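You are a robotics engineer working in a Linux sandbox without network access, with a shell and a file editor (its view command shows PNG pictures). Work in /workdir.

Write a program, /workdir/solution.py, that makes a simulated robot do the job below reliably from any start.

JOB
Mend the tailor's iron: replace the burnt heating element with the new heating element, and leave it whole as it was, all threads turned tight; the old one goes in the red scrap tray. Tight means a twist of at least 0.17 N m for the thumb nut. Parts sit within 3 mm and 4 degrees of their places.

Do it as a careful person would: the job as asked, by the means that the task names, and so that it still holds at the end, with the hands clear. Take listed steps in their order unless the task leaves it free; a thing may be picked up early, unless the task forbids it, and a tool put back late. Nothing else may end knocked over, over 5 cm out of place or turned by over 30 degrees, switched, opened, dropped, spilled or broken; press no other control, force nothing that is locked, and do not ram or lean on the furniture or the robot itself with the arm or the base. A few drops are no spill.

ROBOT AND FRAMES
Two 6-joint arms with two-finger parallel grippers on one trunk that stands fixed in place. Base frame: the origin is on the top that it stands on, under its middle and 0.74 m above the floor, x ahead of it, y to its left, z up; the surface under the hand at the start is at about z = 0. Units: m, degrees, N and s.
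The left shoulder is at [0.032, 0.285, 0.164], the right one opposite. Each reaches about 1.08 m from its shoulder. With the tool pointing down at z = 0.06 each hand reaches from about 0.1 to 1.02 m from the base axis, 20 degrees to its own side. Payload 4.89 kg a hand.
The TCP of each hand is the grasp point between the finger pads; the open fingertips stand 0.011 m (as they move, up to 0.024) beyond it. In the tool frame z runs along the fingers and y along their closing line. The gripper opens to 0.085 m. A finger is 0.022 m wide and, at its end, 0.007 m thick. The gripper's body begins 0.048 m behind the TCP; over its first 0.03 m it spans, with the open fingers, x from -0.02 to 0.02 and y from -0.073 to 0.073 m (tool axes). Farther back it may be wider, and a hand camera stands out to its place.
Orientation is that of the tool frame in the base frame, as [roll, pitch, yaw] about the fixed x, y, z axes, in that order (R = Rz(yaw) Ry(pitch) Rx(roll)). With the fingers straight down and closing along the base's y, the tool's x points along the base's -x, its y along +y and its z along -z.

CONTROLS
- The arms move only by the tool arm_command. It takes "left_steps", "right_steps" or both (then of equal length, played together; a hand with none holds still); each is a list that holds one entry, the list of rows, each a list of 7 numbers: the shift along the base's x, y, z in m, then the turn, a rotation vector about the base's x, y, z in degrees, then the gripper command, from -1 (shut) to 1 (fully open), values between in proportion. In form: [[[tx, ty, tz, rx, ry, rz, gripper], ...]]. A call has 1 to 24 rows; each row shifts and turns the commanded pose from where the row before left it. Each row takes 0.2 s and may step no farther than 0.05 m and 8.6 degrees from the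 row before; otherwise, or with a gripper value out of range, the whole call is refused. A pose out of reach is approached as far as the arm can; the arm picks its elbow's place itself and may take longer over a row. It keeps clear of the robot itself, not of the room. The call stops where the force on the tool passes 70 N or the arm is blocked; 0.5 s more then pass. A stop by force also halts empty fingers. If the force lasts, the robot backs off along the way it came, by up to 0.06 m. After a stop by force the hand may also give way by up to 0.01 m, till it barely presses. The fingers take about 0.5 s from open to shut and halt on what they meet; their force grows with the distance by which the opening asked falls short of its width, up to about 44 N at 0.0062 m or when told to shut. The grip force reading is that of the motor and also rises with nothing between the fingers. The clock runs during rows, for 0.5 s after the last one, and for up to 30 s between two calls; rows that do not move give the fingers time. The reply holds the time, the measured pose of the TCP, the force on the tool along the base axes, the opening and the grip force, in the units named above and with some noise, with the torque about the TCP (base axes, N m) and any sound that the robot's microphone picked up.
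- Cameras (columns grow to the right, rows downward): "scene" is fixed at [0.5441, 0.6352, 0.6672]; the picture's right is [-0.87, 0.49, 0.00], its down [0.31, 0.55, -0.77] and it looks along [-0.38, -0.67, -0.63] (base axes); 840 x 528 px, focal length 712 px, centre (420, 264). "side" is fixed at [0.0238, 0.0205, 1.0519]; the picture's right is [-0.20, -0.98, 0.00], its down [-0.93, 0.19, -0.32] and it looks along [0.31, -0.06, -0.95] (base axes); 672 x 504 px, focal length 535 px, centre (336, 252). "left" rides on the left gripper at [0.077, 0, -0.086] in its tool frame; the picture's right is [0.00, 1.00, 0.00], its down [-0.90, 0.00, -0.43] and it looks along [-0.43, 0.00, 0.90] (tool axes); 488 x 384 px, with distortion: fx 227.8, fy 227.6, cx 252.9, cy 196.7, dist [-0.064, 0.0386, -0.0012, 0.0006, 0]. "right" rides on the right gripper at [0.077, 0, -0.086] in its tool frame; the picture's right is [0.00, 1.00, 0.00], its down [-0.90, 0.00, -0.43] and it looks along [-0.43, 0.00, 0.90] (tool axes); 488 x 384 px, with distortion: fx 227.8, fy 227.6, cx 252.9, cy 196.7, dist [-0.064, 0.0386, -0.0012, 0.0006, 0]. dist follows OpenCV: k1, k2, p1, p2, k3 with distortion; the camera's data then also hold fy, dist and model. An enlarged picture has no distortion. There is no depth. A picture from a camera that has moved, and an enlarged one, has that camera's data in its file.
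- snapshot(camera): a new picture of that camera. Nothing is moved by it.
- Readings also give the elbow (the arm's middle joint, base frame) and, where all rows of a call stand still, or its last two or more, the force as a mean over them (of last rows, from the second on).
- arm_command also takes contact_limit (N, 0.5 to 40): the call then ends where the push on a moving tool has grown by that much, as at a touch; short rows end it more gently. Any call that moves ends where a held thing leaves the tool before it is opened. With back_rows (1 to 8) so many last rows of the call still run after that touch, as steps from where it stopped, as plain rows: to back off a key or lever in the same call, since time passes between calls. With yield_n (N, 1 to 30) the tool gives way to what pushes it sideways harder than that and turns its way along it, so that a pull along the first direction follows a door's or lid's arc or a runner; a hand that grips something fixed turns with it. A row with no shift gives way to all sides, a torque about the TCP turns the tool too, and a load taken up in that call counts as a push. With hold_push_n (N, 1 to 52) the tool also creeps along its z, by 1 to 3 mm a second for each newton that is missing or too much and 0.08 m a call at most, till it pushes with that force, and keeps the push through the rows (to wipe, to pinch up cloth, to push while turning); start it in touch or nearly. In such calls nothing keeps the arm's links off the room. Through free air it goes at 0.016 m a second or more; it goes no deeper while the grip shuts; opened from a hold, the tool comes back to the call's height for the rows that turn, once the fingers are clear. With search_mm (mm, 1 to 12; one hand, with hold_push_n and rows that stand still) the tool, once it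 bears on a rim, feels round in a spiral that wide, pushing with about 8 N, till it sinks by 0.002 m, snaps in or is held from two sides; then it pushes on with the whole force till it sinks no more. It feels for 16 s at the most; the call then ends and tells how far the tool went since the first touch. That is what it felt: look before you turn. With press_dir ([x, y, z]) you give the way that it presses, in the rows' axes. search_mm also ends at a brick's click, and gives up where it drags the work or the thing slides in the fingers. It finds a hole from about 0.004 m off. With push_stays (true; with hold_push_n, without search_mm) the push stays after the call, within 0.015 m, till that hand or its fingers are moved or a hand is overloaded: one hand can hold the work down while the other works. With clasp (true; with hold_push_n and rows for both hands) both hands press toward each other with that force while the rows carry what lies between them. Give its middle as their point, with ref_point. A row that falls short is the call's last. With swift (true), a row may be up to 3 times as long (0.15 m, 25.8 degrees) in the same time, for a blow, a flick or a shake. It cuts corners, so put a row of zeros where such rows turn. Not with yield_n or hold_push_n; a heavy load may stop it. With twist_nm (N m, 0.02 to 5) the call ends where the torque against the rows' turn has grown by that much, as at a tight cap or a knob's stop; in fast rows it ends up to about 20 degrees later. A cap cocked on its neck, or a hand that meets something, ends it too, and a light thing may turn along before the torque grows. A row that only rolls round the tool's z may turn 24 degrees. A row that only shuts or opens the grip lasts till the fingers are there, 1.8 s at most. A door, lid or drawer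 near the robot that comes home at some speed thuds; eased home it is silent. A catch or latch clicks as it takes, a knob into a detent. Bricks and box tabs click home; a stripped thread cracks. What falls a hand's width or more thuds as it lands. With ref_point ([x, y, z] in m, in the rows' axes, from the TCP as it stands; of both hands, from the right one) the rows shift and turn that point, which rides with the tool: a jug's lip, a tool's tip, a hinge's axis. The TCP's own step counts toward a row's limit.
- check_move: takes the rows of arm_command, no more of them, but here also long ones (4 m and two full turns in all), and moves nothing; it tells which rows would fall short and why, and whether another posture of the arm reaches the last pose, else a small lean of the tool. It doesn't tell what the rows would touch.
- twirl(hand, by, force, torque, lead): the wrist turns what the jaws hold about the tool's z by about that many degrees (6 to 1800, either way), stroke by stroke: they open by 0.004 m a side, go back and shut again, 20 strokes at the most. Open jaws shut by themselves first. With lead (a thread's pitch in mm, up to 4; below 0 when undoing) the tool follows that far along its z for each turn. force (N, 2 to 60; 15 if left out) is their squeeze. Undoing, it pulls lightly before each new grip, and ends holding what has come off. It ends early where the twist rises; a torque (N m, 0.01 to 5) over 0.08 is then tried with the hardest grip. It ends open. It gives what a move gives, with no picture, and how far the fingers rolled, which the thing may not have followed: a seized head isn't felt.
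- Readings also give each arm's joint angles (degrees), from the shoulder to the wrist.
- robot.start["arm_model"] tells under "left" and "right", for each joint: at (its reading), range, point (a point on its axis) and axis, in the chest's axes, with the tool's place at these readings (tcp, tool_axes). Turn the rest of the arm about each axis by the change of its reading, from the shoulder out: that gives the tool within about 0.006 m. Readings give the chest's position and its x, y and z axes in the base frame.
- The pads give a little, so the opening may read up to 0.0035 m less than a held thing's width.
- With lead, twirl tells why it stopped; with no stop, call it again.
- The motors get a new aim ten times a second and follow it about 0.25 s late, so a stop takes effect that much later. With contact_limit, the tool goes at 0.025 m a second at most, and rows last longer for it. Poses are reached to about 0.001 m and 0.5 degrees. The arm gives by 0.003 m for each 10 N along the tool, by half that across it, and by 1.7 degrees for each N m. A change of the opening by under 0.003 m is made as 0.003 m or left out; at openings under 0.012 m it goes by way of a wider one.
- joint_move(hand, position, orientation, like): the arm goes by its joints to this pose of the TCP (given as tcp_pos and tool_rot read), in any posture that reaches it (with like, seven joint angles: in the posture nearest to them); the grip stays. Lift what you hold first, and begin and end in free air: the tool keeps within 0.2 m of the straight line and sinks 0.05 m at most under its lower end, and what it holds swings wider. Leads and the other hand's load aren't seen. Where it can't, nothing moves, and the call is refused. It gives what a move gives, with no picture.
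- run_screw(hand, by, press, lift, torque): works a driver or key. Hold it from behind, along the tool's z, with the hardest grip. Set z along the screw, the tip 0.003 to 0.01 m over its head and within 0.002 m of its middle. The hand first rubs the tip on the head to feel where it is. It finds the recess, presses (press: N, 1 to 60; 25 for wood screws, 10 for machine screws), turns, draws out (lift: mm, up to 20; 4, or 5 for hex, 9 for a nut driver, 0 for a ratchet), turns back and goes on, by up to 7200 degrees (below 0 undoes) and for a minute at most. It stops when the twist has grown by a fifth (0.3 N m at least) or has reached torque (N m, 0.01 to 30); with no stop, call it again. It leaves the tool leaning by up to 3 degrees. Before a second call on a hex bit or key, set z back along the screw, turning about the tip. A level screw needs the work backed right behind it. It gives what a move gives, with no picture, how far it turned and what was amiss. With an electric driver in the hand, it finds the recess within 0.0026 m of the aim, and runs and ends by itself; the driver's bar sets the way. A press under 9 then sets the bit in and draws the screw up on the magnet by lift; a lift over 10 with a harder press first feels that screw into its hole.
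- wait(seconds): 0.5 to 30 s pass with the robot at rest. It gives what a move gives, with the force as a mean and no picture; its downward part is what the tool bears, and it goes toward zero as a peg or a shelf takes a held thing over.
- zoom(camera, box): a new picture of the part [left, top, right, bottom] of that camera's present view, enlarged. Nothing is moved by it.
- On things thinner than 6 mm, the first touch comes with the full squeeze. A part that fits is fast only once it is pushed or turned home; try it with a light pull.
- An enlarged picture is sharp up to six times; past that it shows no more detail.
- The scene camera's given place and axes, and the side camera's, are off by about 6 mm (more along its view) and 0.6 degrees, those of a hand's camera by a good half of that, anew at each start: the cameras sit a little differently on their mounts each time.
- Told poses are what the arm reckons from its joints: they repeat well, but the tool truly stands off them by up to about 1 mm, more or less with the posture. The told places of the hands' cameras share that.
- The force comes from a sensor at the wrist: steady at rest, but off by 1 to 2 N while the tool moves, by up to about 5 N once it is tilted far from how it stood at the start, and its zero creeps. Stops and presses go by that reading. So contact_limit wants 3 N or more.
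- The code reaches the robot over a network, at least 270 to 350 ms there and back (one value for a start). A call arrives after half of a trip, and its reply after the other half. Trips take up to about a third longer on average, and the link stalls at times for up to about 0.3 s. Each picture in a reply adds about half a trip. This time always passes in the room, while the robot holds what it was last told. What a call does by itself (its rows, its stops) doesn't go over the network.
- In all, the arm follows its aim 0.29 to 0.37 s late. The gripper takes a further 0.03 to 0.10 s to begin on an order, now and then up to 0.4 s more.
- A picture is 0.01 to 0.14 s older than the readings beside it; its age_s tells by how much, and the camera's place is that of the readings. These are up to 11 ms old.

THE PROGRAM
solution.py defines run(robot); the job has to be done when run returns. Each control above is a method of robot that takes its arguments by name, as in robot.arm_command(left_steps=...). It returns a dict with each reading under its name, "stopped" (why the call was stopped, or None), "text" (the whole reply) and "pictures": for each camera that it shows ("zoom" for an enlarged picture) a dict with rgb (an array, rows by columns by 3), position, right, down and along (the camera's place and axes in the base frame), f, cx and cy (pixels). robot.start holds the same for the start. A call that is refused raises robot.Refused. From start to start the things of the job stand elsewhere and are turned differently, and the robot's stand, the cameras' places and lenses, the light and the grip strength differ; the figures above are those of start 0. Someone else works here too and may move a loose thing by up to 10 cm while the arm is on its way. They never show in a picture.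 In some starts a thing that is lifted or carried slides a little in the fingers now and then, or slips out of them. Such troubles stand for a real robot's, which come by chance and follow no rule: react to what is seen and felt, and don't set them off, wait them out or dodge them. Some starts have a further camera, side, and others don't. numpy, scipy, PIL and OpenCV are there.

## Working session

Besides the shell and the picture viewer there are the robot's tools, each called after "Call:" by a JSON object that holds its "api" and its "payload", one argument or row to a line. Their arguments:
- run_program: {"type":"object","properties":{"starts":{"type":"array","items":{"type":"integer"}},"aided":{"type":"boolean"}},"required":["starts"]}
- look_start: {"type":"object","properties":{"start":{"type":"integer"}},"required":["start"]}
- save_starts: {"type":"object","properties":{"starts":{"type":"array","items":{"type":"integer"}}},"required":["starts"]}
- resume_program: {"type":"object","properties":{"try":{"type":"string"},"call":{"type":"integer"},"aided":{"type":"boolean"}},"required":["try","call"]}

Start 0 reads:
time: 0.0
left_tcp_pos: [0.5292, 0.1857, 0.309]
left_tool_rot: [180.0, -0.1, -180.0]
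left_force: [0.0, 0.1, -0.2]
left_wrist_torque: [0.0, 0.0, 0.01]
left_gripper_width: 0.0853
left_gripper_force: 0.1
left_joint angles: [11.7, 2.3, 0.0, 93.2, 95.4, 90.0, 11.7]
left_elbow: [0.075, 0.41, 0.5889]
right_tcp_pos: [0.5196, -0.2118, 0.4048]
right_tool_rot: [-180.0, 0.0, 180.0]
right_force: [0.1, -0.2, 0.1]
right_wrist_torque: [0.03, 0.01, 0.0]
right_gripper_width: 0.0853
right_gripper_force: 0.0
right_joint angles: [9.0, -0.2, 0.0, 81.7, 81.5, 90.0, 9.0]
right_elbow: [0.058, -0.4129, 0.589]
chest position: [0.0001, 0.0003, 0.1639]
chest axes: [[1.0, 0.0, 0.0], [0.0, 1.0, 0.0], [0.0, 0.0, 1.0]]
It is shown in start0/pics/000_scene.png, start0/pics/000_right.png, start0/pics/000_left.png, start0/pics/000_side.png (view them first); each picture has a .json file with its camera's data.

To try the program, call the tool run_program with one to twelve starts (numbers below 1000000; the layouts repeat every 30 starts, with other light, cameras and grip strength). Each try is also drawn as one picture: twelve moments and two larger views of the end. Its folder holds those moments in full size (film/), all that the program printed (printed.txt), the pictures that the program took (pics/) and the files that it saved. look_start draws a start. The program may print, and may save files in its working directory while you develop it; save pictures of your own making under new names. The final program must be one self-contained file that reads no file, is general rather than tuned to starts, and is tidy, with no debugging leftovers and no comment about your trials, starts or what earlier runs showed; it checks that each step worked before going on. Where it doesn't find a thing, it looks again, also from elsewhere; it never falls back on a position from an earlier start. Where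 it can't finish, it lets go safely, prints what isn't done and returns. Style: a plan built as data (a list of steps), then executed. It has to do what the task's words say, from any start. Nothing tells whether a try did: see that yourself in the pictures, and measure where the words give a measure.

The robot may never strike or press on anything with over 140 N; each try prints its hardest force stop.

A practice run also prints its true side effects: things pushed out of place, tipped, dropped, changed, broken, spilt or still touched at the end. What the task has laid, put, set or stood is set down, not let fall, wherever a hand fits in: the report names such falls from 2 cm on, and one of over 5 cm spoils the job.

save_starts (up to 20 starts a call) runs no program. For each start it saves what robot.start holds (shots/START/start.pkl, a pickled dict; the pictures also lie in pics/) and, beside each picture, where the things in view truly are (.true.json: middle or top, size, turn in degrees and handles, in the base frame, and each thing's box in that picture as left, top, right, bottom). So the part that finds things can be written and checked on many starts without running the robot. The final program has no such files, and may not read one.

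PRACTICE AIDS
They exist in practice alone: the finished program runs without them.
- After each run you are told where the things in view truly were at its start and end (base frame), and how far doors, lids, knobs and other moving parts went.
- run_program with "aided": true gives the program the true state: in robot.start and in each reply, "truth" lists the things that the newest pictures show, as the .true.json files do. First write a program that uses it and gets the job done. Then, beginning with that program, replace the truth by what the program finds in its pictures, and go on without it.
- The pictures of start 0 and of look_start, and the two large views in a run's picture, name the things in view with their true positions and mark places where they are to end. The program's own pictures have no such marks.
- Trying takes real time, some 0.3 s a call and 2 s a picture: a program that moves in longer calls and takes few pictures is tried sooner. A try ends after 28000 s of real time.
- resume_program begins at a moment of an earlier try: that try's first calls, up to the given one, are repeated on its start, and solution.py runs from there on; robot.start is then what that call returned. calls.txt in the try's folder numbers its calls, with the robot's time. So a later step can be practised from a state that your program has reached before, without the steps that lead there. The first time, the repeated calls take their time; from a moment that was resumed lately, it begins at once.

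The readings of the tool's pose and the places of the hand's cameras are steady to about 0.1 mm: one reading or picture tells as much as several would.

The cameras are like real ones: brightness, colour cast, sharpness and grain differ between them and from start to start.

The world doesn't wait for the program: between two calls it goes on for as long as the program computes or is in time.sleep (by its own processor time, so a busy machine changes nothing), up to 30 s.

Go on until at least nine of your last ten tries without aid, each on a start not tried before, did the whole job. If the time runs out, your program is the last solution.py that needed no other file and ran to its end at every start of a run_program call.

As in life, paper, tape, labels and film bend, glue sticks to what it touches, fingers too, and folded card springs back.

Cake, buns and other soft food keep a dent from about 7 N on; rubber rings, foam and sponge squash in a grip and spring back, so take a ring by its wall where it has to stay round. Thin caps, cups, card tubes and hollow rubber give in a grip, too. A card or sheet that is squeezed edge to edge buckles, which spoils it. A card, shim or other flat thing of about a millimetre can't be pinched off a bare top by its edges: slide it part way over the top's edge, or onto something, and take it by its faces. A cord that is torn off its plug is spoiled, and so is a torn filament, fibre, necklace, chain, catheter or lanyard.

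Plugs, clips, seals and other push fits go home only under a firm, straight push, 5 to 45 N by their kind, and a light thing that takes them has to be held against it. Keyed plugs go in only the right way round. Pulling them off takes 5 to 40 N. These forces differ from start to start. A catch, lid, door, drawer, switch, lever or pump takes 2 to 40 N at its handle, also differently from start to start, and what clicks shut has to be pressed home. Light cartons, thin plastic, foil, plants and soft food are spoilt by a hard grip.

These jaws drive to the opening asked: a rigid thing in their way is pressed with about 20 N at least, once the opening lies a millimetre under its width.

```bash
cd /workdir; ls -laR . | head -50; cat start0/pics/*.json
```

```text
.:
total 16
drwxr-xr-x  4 agent agent 4096 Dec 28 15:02 .
drwxr-xr-x 22 root  root  4096 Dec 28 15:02 ..
drwxr-xr-x  2 agent agent 4096 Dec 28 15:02 pics
drwxr-xr-x  3 agent agent 4096 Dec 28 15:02 start0

./pics:
total 8
drwxr-xr-x 2 agent agent 4096 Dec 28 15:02 .
drwxr-xr-x 4 agent agent 4096 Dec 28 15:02 ..

./start0:
total 12
drwxr-xr-x 3 agent agent 4096 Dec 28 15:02 .
drwxr-xr-x 4 agent agent 4096 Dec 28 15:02 ..
drwxr-xr-x 2 agent agent 4096 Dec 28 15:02 pics

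./start0/pics:
total 1564
drwxr-xr-x 2 agent agent   4096 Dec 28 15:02 .
drwxr-xr-x 3 agent agent   4096 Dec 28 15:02 ..
-rw-r--r-- 1 agent agent    275 Jan  1  1970 000_left.json
-rw-r--r-- 1 agent agent 212239 Jan  1  1970 000_left.png
-rw-r--r-- 1 agent agent    274 Jan  1  1970 000_right.json
-rw-r--r-- 1 agent agent 208130 Jan  1  1970 000_right.png
-rw-r--r-- 1 agent agent    198 Jan  1  1970 000_scene.json
-rw-r--r-- 1 agent agent 614887 Jan  1  1970 000_scene.png
-rw-r--r-- 1 agent agent    199 Jan  1  1970 000_side.json
-rw-r--r-- 1 agent agent 536187 Jan  1  1970 000_side.png
{"position": [0.4529, 0.1864, 0.3954], "right": [0.0008, 1.0, -0.0005], "down": [0.9032, -0.0006, 0.4293], "along": [0.4293, -0.0008, -0.9032], "f": 227.8, "cx": 252.9, "cy": 196.7, "fy": 227.6, "dist": [-0.064, 0.0386, -0.0012, 0.0006, 0], "model": "radial", "age_s": 0.099}{"position": [0.4435, -0.2114, 0.491], "right": [0.0011, 1.0, 0.0003], "down": [0.9027, -0.0011, 0.4303], "along": [0.4303, -0.0002, -0.9027], "f": 227.8, "cx": 252.9, "cy": 196.7, "fy": 227.6, "dist": [-0.064, 0.0386, -0.0012, 0.0006, 0], "model": "radial", "age_s": 0.092}{"position": [0.5441, 0.6352, 0.6672], "right": [-0.8693, 0.4942, 0.0], "down": [0.3125, 0.5497, -0.7748], "along": [-0.3829, -0.6735, -0.6323], "f": 712.0, "cx": 420.0, "cy": 264.0, "age_s": 0.097}{"position": [0.0238, 0.0205, 1.0519], "right": [-0.1983, -0.9801, 0.0], "down": [-0.9283, 0.1878, -0.3209], "along": [0.3145, -0.0636, -0.9471], "f": 535.0, "cx": 336.0, "cy": 252.0, "age_s": 0.079}
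```

View /workdir/start0/pics/000_scene.png

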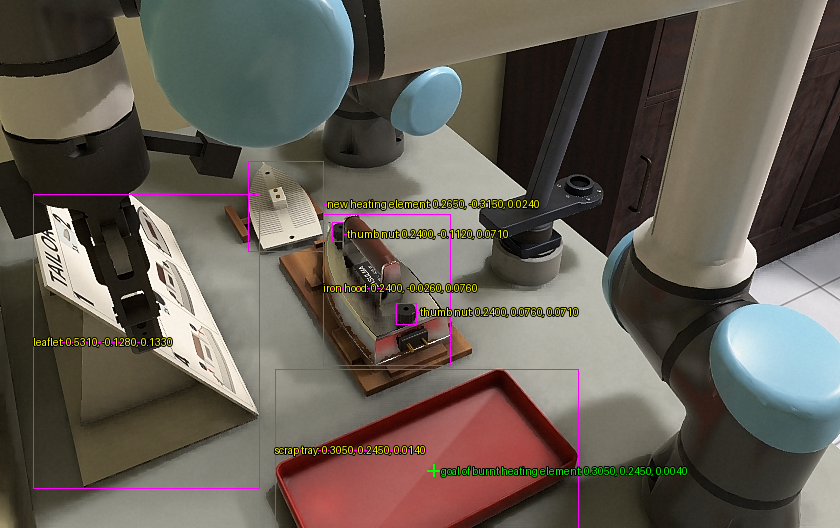

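View /workdir/start0/pics/000_right.png

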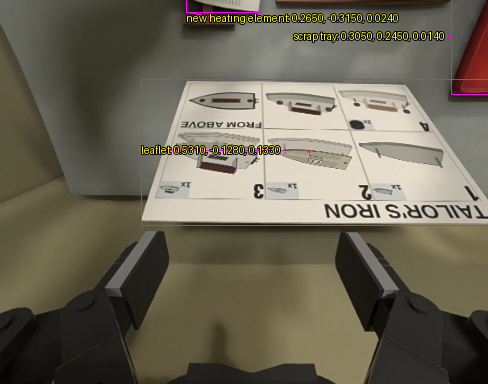

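View /workdir/start0/pics/000_left.png

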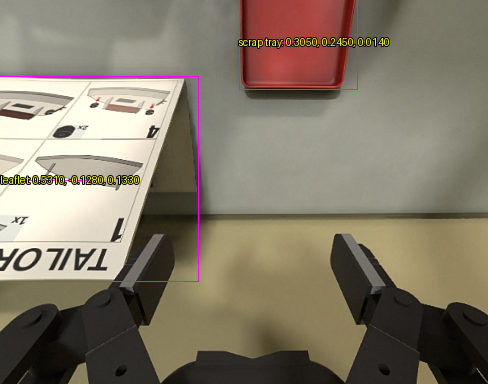

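View /workdir/start0/pics/000_side.png

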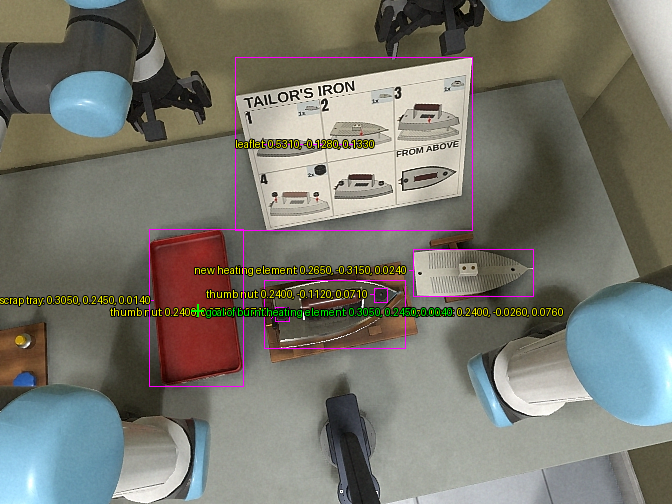

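Call:
{"api": "save_starts", "payload": {
  "starts": [0,1,2,3,4,5,6,7,8,9,10,11,12,13,14,15,16,17,18,19]
}}

```text
shots/0: start.pkl, pics/000_scene.true.json, pics/000_right.true.json, pics/000_left.true.json, pics/000_side.true.json
shots/1: start.pkl, pics/000_scene.true.json, pics/000_right.true.json, pics/000_left.true.json, pics/000_side.true.json
shots/2: start.pkl, pics/000_scene.true.json, pics/000_right.true.json, pics/000_left.true.json, pics/000_side.true.json
shots/3: start.pkl, pics/000_scene.true.json, pics/000_right.true.json, pics/000_left.true.json, pics/000_side.true.json
shots/4: start.pkl, pics/000_scene.true.json, pics/000_right.true.json, pics/000_left.true.json, pics/000_side.true.json
shots/5: start.pkl, pics/000_scene.true.json, pics/000_right.true.json, pics/000_left.true.json, pics/000_side.true.json
shots/6: start.pkl, pics/000_scene.true.json, pics/000_right.true.json, pics/000_left.true.json, pics/000_side.true.json
shots/7: start.pkl, pics/000_scene.true.json, pics/000_right.true.json, pics/000_left.true.json, pics/000_side.true.json
shots/8: start.pkl, pics/000_scene.true.json, pics/000_right.true.json, pics/000_left.true.json, pics/000_side.true.json
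shots/9: start.pkl, pics/000_scene.true.json, pics/000_right.true.json, pics/000_left.true.json, pics/000_side.true.json
shots/10: start.pkl, pics/000_scene.true.json, pics/000_right.true.json, pics/000_left.true.json, pics/000_side.true.json
shots/11: start.pkl, pics/000_scene.true.json, pics/000_right.true.json, pics/000_left.true.json, pics/000_side.true.json
shots/12: start.pkl, pics/000_scene.true.json, pics/000_right.true.json, pics/000_left.true.json, pics/000_side.true.json
shots/13: start.pkl, pics/000_scene.true.json, pics/000_right.true.json, pics/000_left.true.json, pics/000_side.true.json
shots/14: start.pkl, pics/000_scene.true.json, pics/000_right.true.json, pics/000_left.true.json, pics/000_side.true.json
shots/15: start.pkl, pics/000_scene.true.json, pics/000_right.true.json, pics/000_left.true.json, pics/000_side.true.json
shots/16: start.pkl, pics/000_scene.true.json, pics/000_right.true.json, pics/000_left.true.json, pics/000_side.true.json
shots/17: start.pkl, pics/000_scene.true.json, pics/000_right.true.json, pics/000_left.true.json, pics/000_side.true.json
shots/18: start.pkl, pics/000_scene.true.json, pics/000_right.true.json, pics/000_left.true.json, pics/000_side.true.json
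shots/19: start.pkl, pics/000_scene.true.json, pics/000_right.true.json, pics/000_left.true.json, pics/000_side.true.json
```

```bash
cd /workdir; ls shots/0 shots/0/pics; cat shots/0/pics/000_side.true.json; echo; python3 -c "
import pickle
d=pickle.load(open('shots/0/start.pkl','rb'))
for k,v in d.items():
    if k=='pictures':
        for c,p in v.items():
            print(c,{a:(b if a!='rgb' else b.shape) for a,b in p.items()})
    else: print(k,':',v)
"; nproc; free -g; python3 -c "import cv2,scipy,numpy;print(cv2.__version__,scipy.__version__,numpy.__version__)"; pip list 2>/dev/null
```

```text
shots/0:
pics
start.pkl

shots/0/pics:
000_left.json
000_left.png
000_left.true.json
000_right.json
000_right.png
000_right.true.json
000_scene.json
000_scene.png
000_scene.true.json
000_side.json
000_side.png
000_side.true.json
{"time_s": 0.0, "things": [{"name": "new heating element", "centre": [0.265, -0.315, 0.024], "size": [0.238, 0.098, 0.024], "yaw": -99.0, "tilt": 4, "foot_top_z": [0.007, 0.04], "box": [413, 249, 533, 296]}, {"name": "iron hood", "centre": [0.24, -0.026, 0.076], "size": [0.275, 0.114, 0.099], "yaw": -90.0, "tilt": 0, "foot_top_z": [0.026, 0.125], "box": [264, 280, 405, 348]}, {"name": "thumb nut", "centre": [0.24, 0.076, 0.071], "size": [0.024, 0.024, 0.018], "yaw": -90.0, "tilt": 0, "foot_top_z": [0.062, 0.08], "box": [275, 307, 289, 321]}, {"name": "thumb nut", "centre": [0.24, -0.112, 0.071], "size": [0.024, 0.024, 0.018], "yaw": -90.0, "tilt": 0, "foot_top_z": [0.062, 0.08], "box": [374, 288, 387, 302]}, {"name": "red scrap tray inside", "top": [0.305, 0.245, 0.004], "size": [0.144, 0.284], "yaw": -90.0}, {"name": "leaflet", "centre": [0.531, -0.128, 0.133], "size": [0.42, 0.193, 0.265], "yaw": -90.0, "tilt": 0, "foot_top_z": [0.0, 0.265], "box":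 [235, 57, 472, 230]}, {"name": "scrap tray", "centre": [0.305, 0.245, 0.014], "size": [0.15, 0.29, 0.028], "yaw": -90.0, "tilt": 0, "foot_top_z": [0.0, 0.028], "box": [149, 229, 243, 386]}]}
stopped : None
text : time: 0.0
left_tcp_pos: [0.5292, 0.1857, 0.309]
left_tool_rot: [180.0, -0.1, -180.0]
left_force: [0.0, 0.1, -0.2]
left_wrist_torque: [0.0, 0.0, 0.01]
left_gripper_width: 0.0853
left_gripper_force: 0.1
left_joint angles: [11.7, 2.3, 0.0, 93.2, 95.4, 90.0, 11.7]
left_elbow: [0.075, 0.41, 0.5889]
right_tcp_pos: [0.5196, -0.2118, 0.4048]
right_tool_rot: [-180.0, 0.0, 180.0]
right_force: [0.1, -0.2, 0.1]
right_wrist_torque: [0.03, 0.01, 0.0]
right_gripper_width: 0.0853
right_gripper_force: 0.0
right_joint angles: [9.0, -0.2, 0.0, 81.7, 81.5, 90.0, 9.0]
right_elbow: [0.058, -0.4129, 0.589]
chest position: [0.0001, 0.0003, 0.1639]
chest axes: [[1.0, 0.0, 0.0], [0.0, 1.0, 0.0], [0.0, 0.0, 1.0]]
time : 0.0
left_tcp_pos : [0.5292, 0.1857, 0.309]
left_tool_rot : [180.0, -0.1, -180.0]
left_force : [0.0, 0.1, -0.2]
left_wrist_torque : [0.0, 0.0, 0.01]
left_gripper_width : 0.0853
left_gripper_force : 0.1
left_joint angles : [11.7, 2.3, 0.0, 93.2, 95.4, 90.0, 11.7]
left_elbow : [0.075, 0.41, 0.5889]
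right_tcp_pos : [0.5196, -0.2118, 0.4048]
right_tool_rot : [-180.0, 0.0, 180.0]
right_force : [0.1, -0.2, 0.1]
right_wrist_torque : [0.03, 0.01, 0.0]
right_gripper_width : 0.0853
right_gripper_force : 0.0
right_joint angles : [9.0, -0.2, 0.0, 81.7, 81.5, 90.0, 9.0]
right_elbow : [0.058, -0.4129, 0.589]
chest position : [0.0001, 0.0003, 0.1639]
chest axes : [[1.0, 0.0, 0.0], [0.0, 1.0, 0.0], [0.0, 0.0, 1.0]]
scene {'position': array([0.5441, 0.6352, 0.6672]), 'right': array([-0.8693,  0.4942,  0.    ]), 'down': array([ 0.3125,  0.5497, -0.7748]), 'along': array([-0.3829, -0.6735, -0.6323]), 'f': 712.0, 'cx': 420.0, 'cy': 264.0, 'age_s': 0.097, 'rgb': (528, 840, 3)}
right {'position': array([ 0.4435, -0.2114,  0.491 ]), 'right': array([1.1e-03, 1.0e+00, 3.0e-04]), 'down': array([ 0.9027, -0.0011,  0.4303]), 'along': array([ 4.303e-01, -2.000e-04, -9.027e-01]), 'f': 227.8, 'cx': 252.9, 'cy': 196.7, 'fy': 227.6, 'dist': array([-0.064 ,  0.0386, -0.0012,  0.0006,  0.    ]), 'model': 'radial', 'age_s': 0.092, 'rgb': (384, 488, 3)}
left {'position': array([0.4529, 0.1864, 0.3954]), 'right': array([ 8.e-04,  1.e+00, -5.e-04]), 'down': array([ 9.032e-01, -6.000e-04,  4.293e-01]), 'along': array([ 4.293e-01, -8.000e-04, -9.032e-01]), 'f': 227.8, 'cx': 252.9, 'cy': 196.7, 'fy': 227.6, 'dist': array([-0.064 ,  0.0386, -0.0012,  0.0006,  0.    ]), 'model': 'radial', 'age_s': 0.099, 'rgb': (384, 488, 3)}
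side {'position': array([0.0238, 0.0205, 1.0519]), 'right': array([-0.1983, -0.9801,  0.    ]), 'down': array([-0.9283,  0.1878, -0.3209]), 'along': array([ 0.3145, -0.0636, -0.9471]), 'f': 535.0, 'cx': 336.0, 'cy': 252.0, 'age_s': 0.079, 'rgb': (504, 672, 3)}
arm_model : {'left': {'at': [11.72, 2.31, 0.01, 93.18, 95.43, 89.98, 11.72], 'range': [[-170.0, 170.0], [-95.0, 112.0], [0.0, 0.0], [2.0, 164.0], [-66.0, 273.0], [-170.0, 170.0], [-175.0, 175.0]], 'point': [[0.06, 0.42, 0.0], [0.032, 0.2849, 0.0], [0.032, 0.2849, 0.0], [0.0754, 0.4097, 0.4247], [0.4574, 0.3304, 0.3872], [0.4316, 0.206, 0.3872], [0.5294, 0.1857, 0.2871]], 'axis': [[0.0, 0.0, -1.0], [0.2031, 0.9791, 0.0], [0.0, 0.0, 0.0], [0.2031, 0.9791, 0.0], [-0.2031, -0.9791, 0.0], [0.9791, -0.2031, -0.001], [0.0011, 0.0002, 1.0]], 'slides': [False, False, False, False, False, False, False], 'tcp': [0.5293, 0.1857, 0.145], 'tool_axes': [[-1.0, 0.0, 0.0011], [0.0, 1.0, -0.0002], [-0.0011, -0.0002, -1.0]]}, 'right': {'at': [8.98, -0.16, 0.0, 81.66, 81.47, 89.99, 8.96], 'range': [[-170.0, 170.0], [-95.0, 112.0], [0.0, 0.0], [2.0, 164.0], [-66.0, 273.0], [-170.0, 170.0], [-175.0, 175.0]], 'point': [[0.06, -0.42, 0.0], [0.0385, -0.2837, 0.0], [0.0385, -0.2837, 0.0], [0.0577, -0.4133, 0.425], [0.4406, -0.3528, 0.483], [0.4208, -0.2273, 0.483], [0.5196, -0.2117, 0.3829]], 'axis': [[0.0, 0.0, 1.0], [-0.1561, 0.9877, 0.0], [0.0, 0.0, 0.0], [-0.1561, 0.9877, 0.0], [0.1561, -0.9877, 0.0], [-0.9877, -0.1561, 0.0004], [-0.0005, 0.0002, -1.0]], 'slides': [False, False, False, False, False, False, False], 'tcp': [0.5195, -0.2117, 0.2409], 'tool_axes': [[-1.0, -0.0003, 0.0005], [-0.0003, 1.0, 0.0002], [-0.0005, 0.0002, -1.0]]}}
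2
               total        used        free      shared  buff/cache   available
Mem:               3           0           3           0           0           3
Swap:              0           0           0
4.12.0 1.16.1 2.3.5
```

```bash
cd /workdir; mkdir -p my; cat > my/mont.py <<'E'
import sys
from PIL import Image
def mont(files,out,cols,scale=1):
    ims=[Image.open(f).convert('RGB') if isinstance(f,str) else f for f in files]
    w=max(i.width for i in ims);h=max(i.height for i in ims)
    rows=(len(ims)+cols-1)//cols
    M=Image.new('RGB',(w*cols,h*rows))
    for k,i in enumerate(ims): M.paste(i,((k%cols)*w,(k//cols)*h))
    if scale!=1: M=M.resize((int(M.width*scale),int(M.height*scale)),Image.LANCZOS)
    M.save(out)
if __name__=='__main__':
    mont(sys.argv[4:],sys.argv[1],int(sys.argv[2]),float(sys.argv[3]))
E
python3 my/mont.py my/side_a.png 3 0.9 shots/{0..8}/pics/000_side.png; python3 my/mont.py my/side_b.png 4 0.7 shots/{9..19}/pics/000_side.png;  python3 my/mont.py my/scene_a.png 3 0.75 shots/{0..11}/pics/000_scene.png
```

```text
(no output)
```

View /workdir/my/side_a.png

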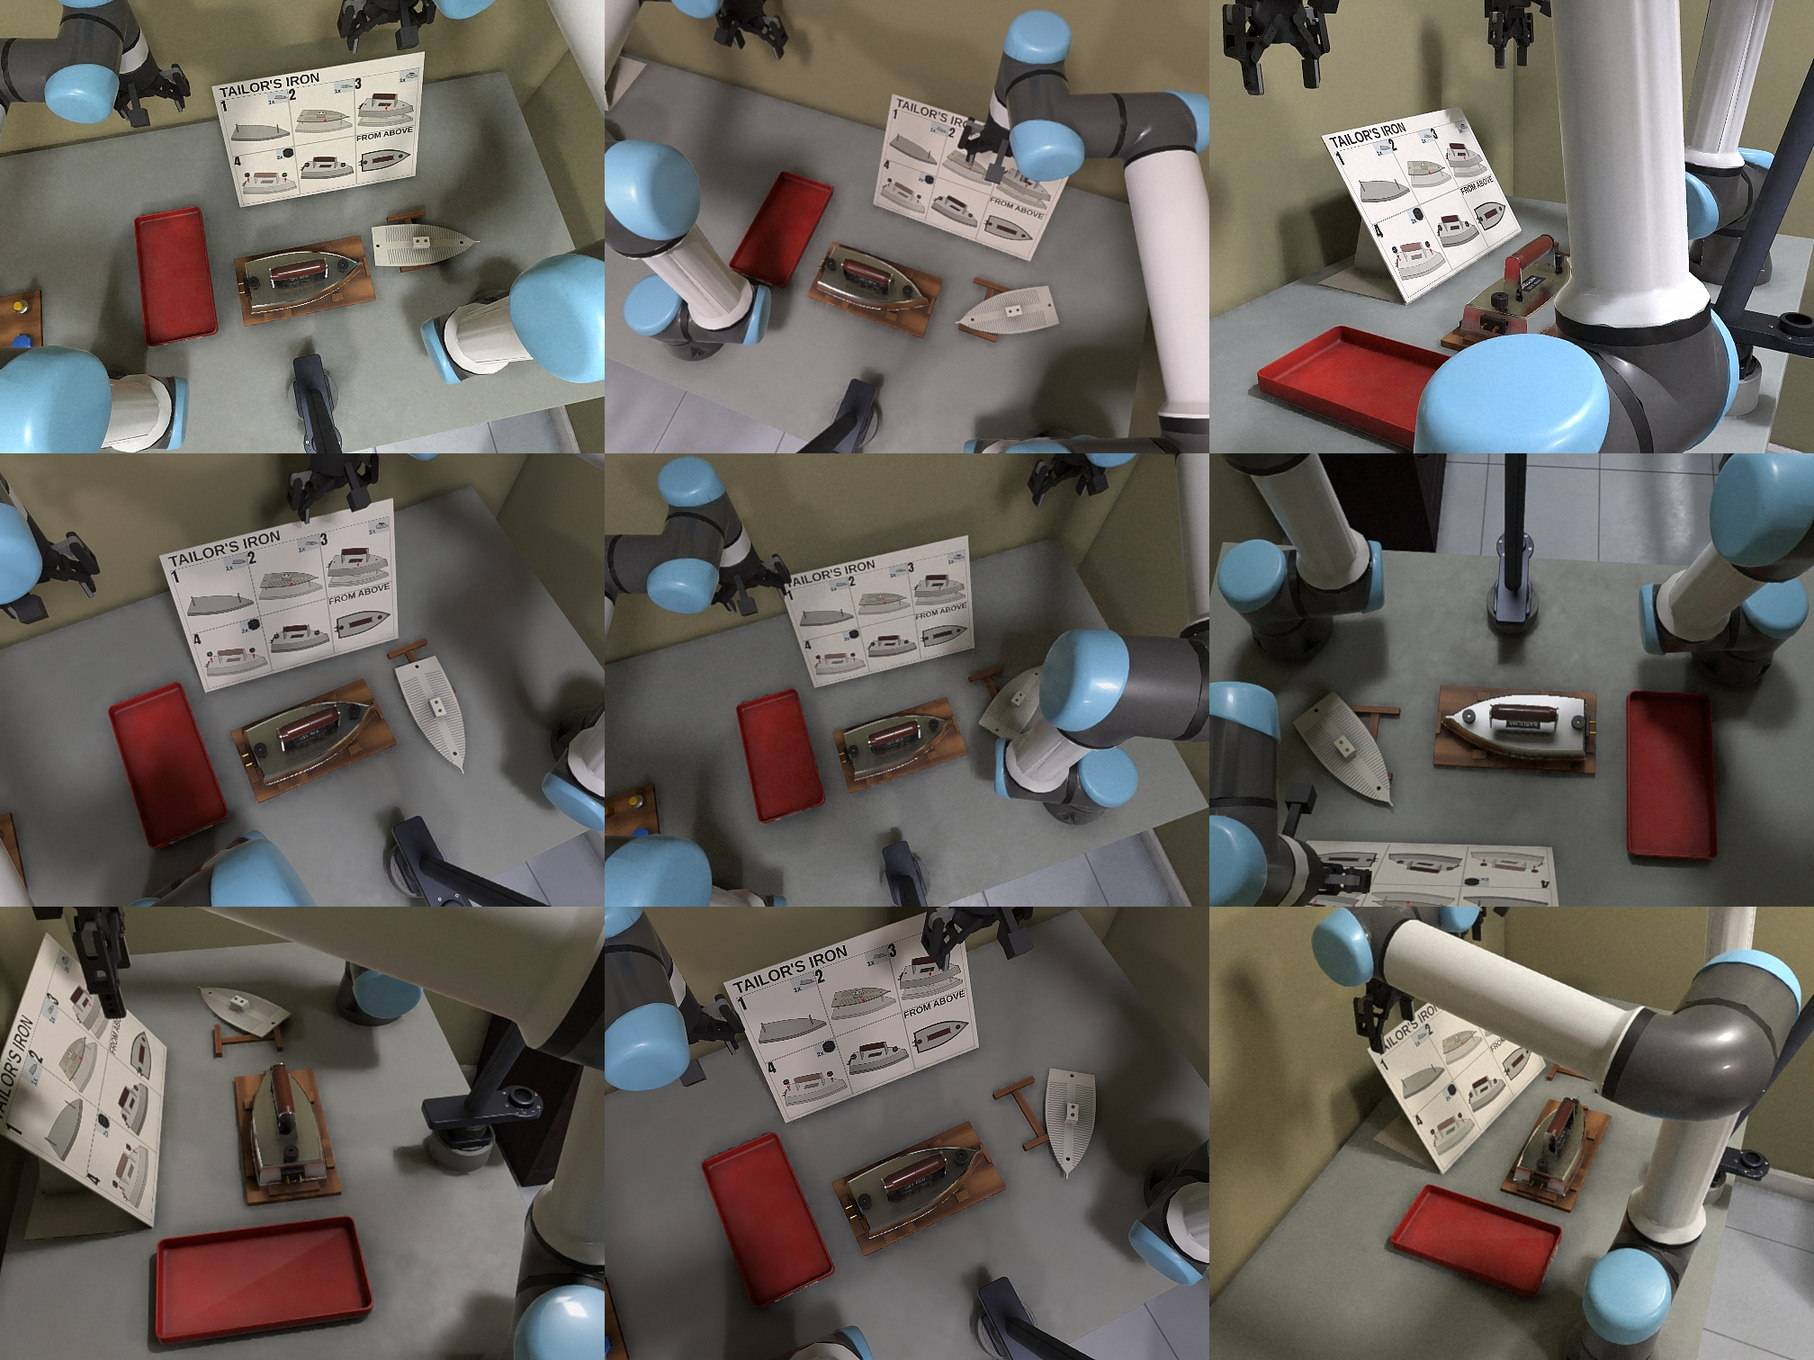

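View /workdir/my/side_b.png

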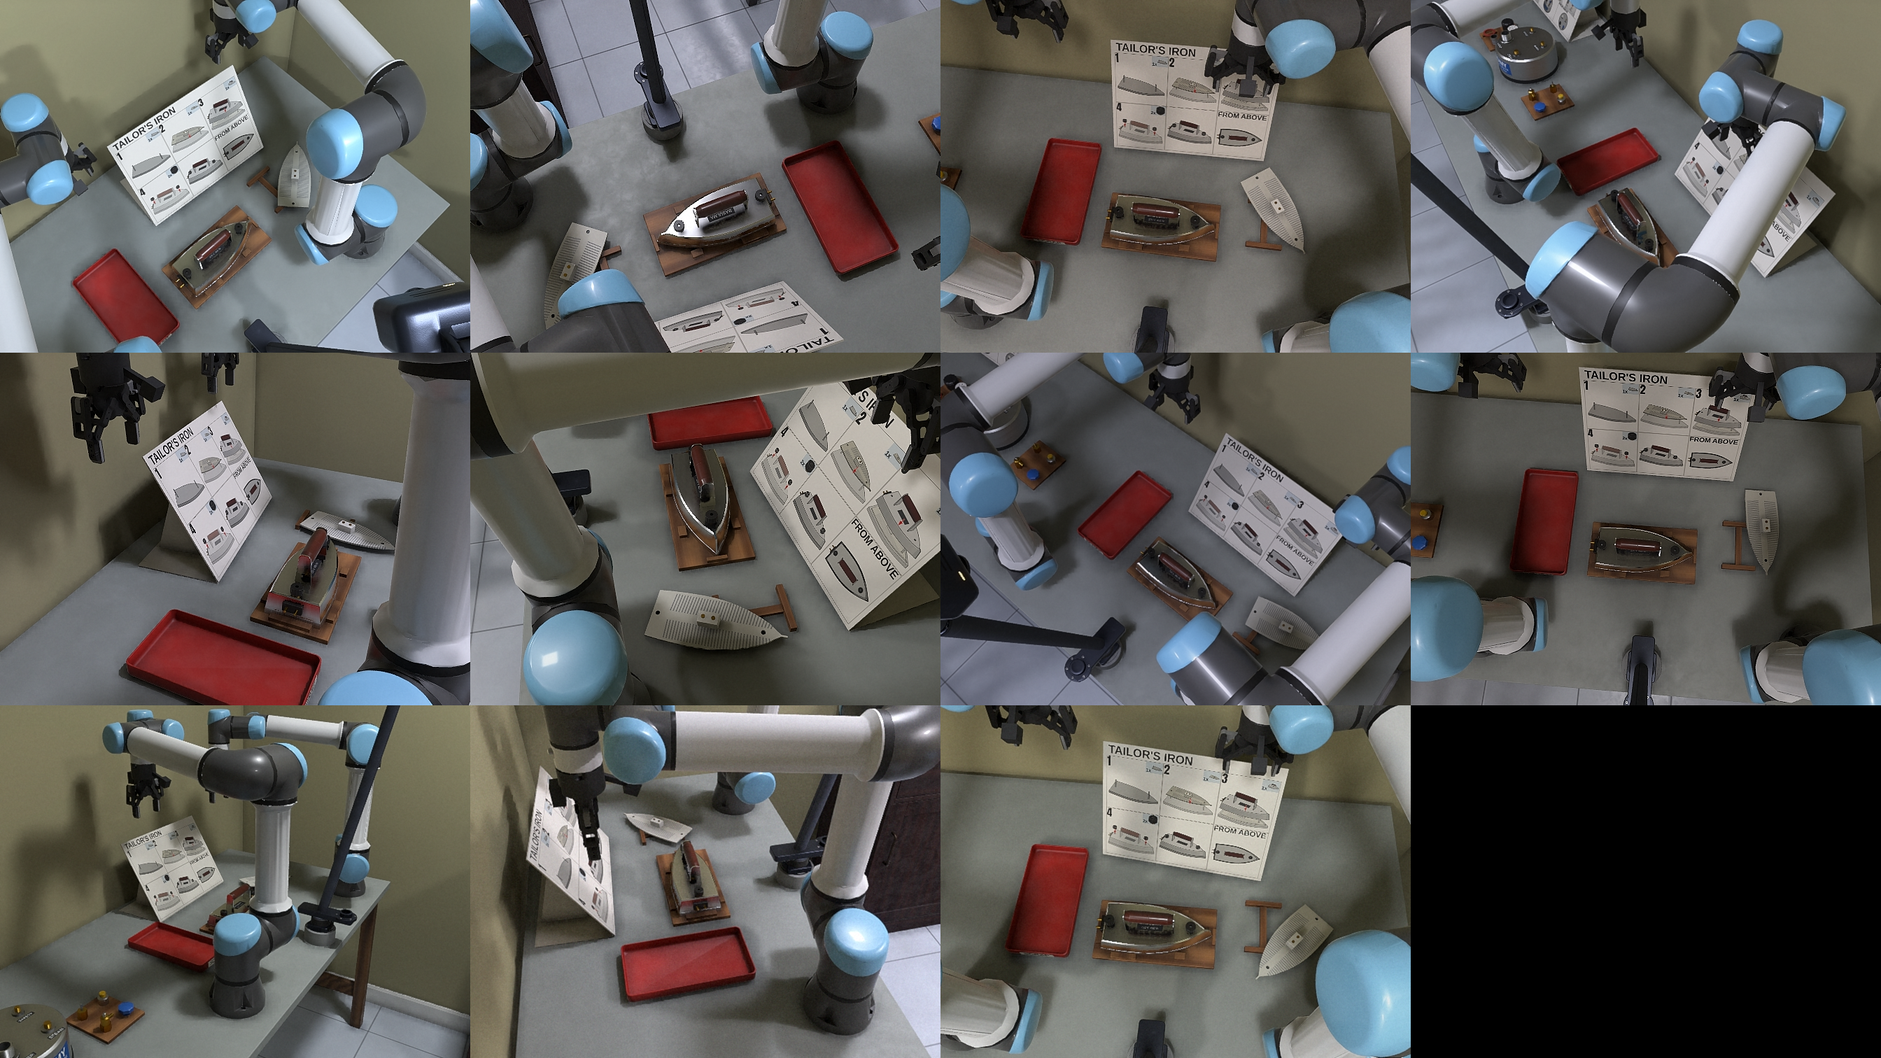

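View /workdir/my/scene_a.png

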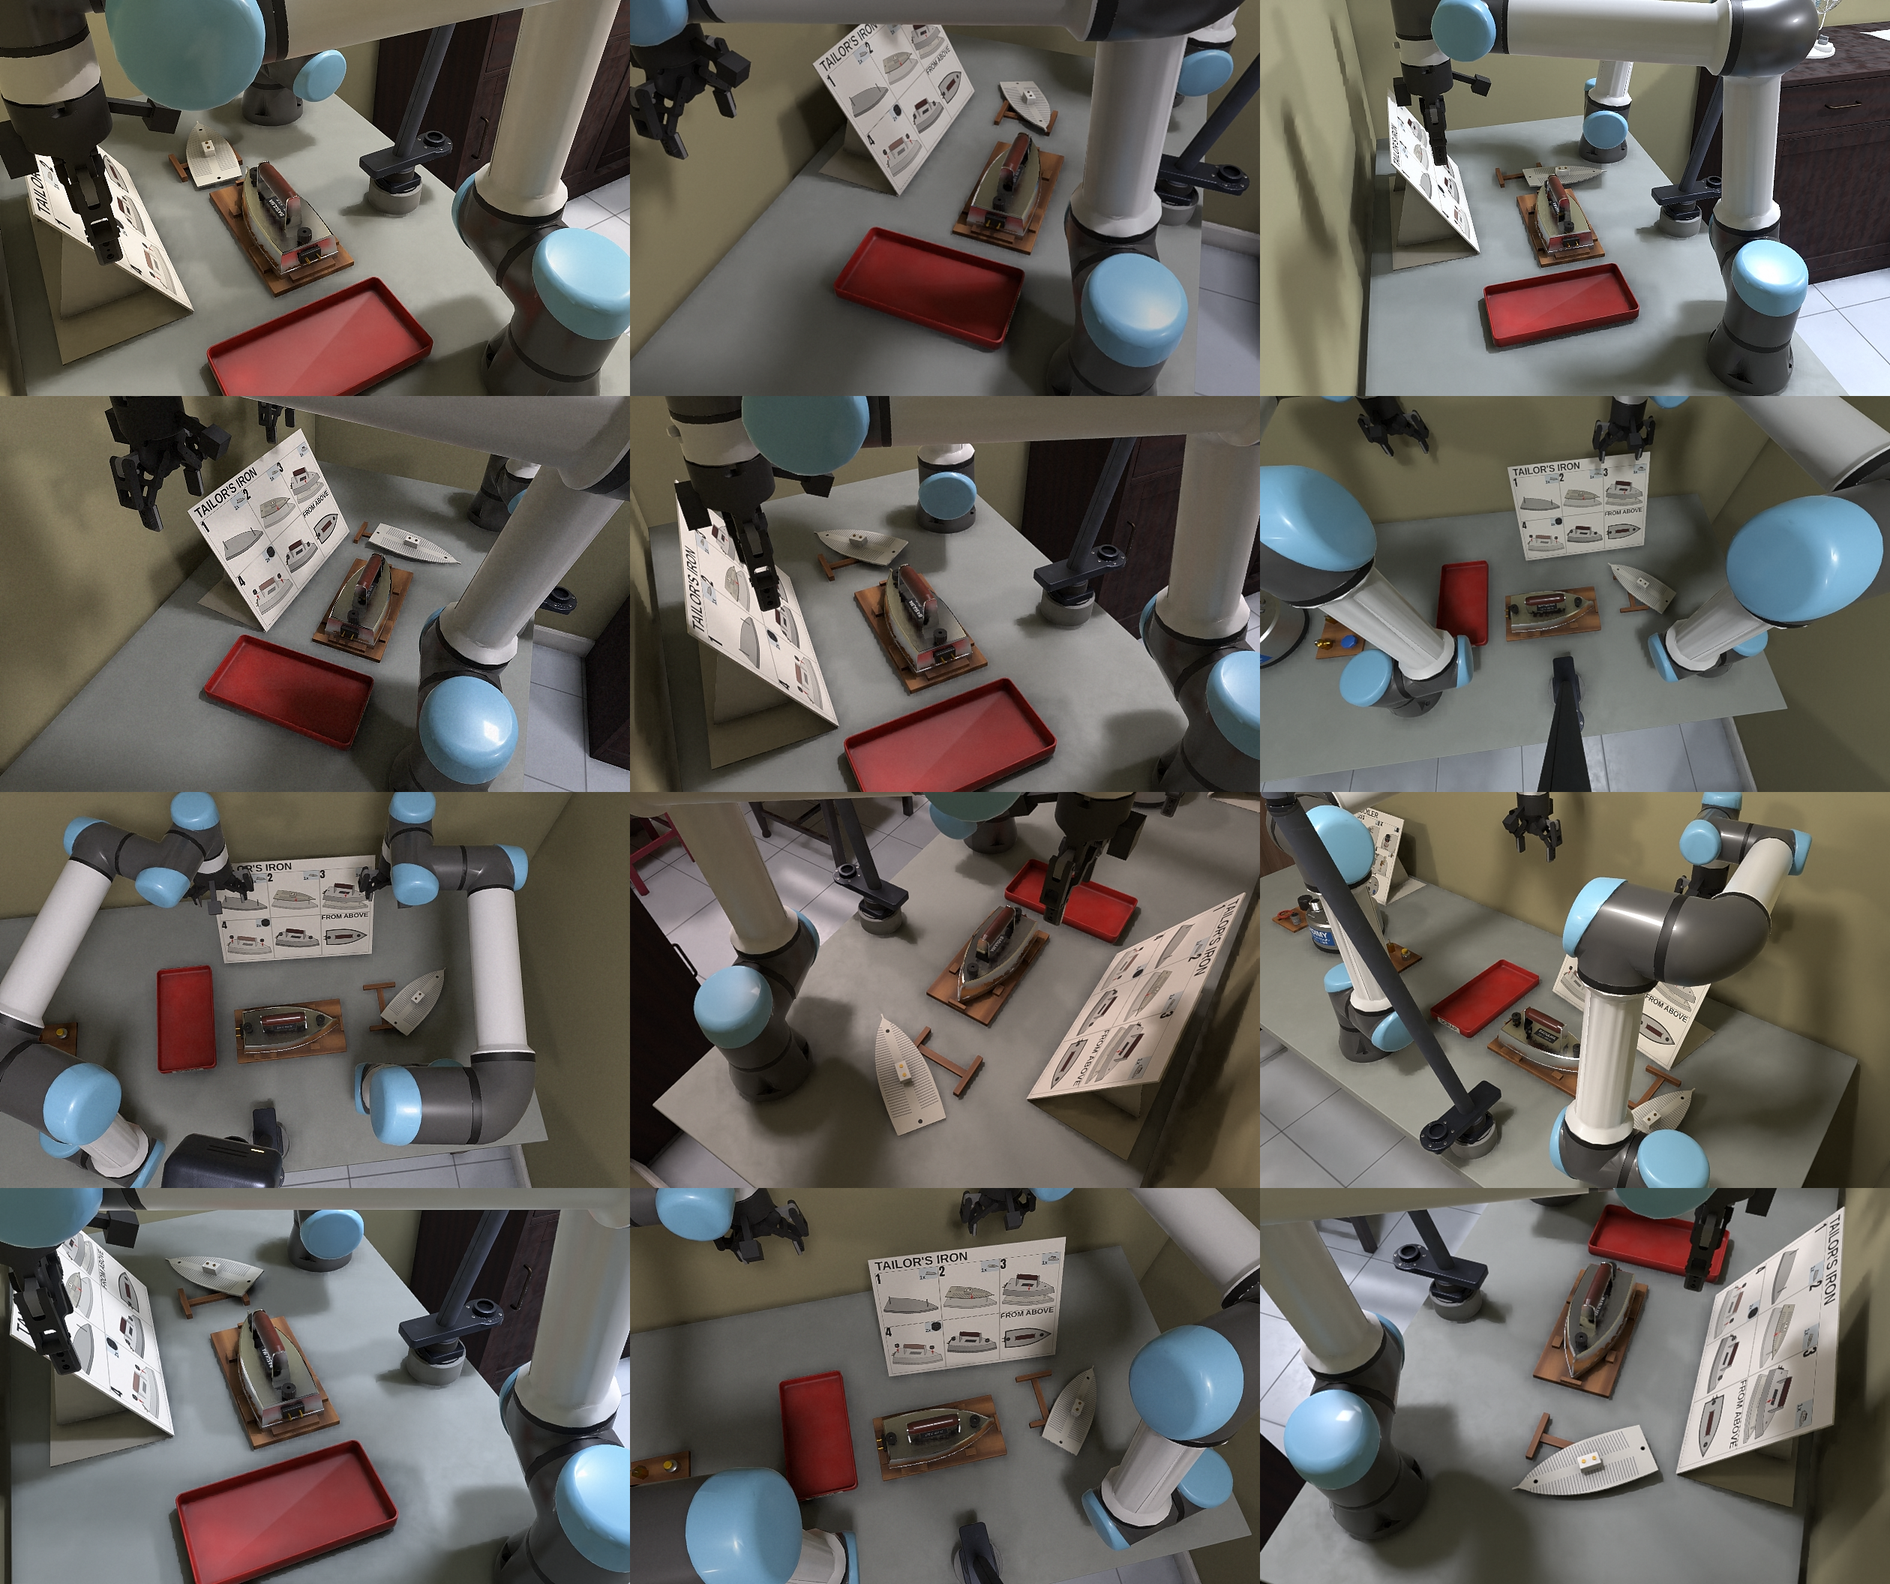

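Call:
{"api": "save_starts", "payload": {
  "starts": [20,21,22,23,24,25,26,27,28,29,30,31,60,61]
}}

```text
shots/20: start.pkl, pics/000_scene.true.json, pics/000_right.true.json, pics/000_left.true.json, pics/000_side.true.json
shots/21: start.pkl, pics/000_scene.true.json, pics/000_right.true.json, pics/000_left.true.json, pics/000_side.true.json
shots/22: start.pkl, pics/000_scene.true.json, pics/000_right.true.json, pics/000_left.true.json, pics/000_side.true.json
shots/23: start.pkl, pics/000_scene.true.json, pics/000_right.true.json, pics/000_left.true.json, pics/000_side.true.json
shots/24: start.pkl, pics/000_scene.true.json, pics/000_right.true.json, pics/000_left.true.json, pics/000_side.true.json
shots/25: start.pkl, pics/000_scene.true.json, pics/000_right.true.json, pics/000_left.true.json, pics/000_side.true.json
shots/26: start.pkl, pics/000_scene.true.json, pics/000_right.true.json, pics/000_left.true.json, pics/000_side.true.json
shots/27: start.pkl, pics/000_scene.true.json, pics/000_right.true.json, pics/000_left.true.json, pics/000_side.true.json
shots/28: start.pkl, pics/000_scene.true.json, pics/000_right.true.json, pics/000_left.true.json, pics/000_side.true.json
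shots/29: start.pkl, pics/000_scene.true.json, pics/000_right.true.json, pics/000_left.true.json, pics/000_side.true.json
shots/30: start.pkl, pics/000_scene.true.json, pics/000_right.true.json, pics/000_left.true.json, pics/000_side.true.json
shots/31: start.pkl, pics/000_scene.true.json, pics/000_right.true.json, pics/000_left.true.json, pics/000_side.true.json
shots/60: start.pkl, pics/000_scene.true.json, pics/000_right.true.json, pics/000_left.true.json, pics/000_side.true.json
shots/61: start.pkl, pics/000_scene.true.json, pics/000_right.true.json, pics/000_left.true.json, pics/000_side.true.json
```

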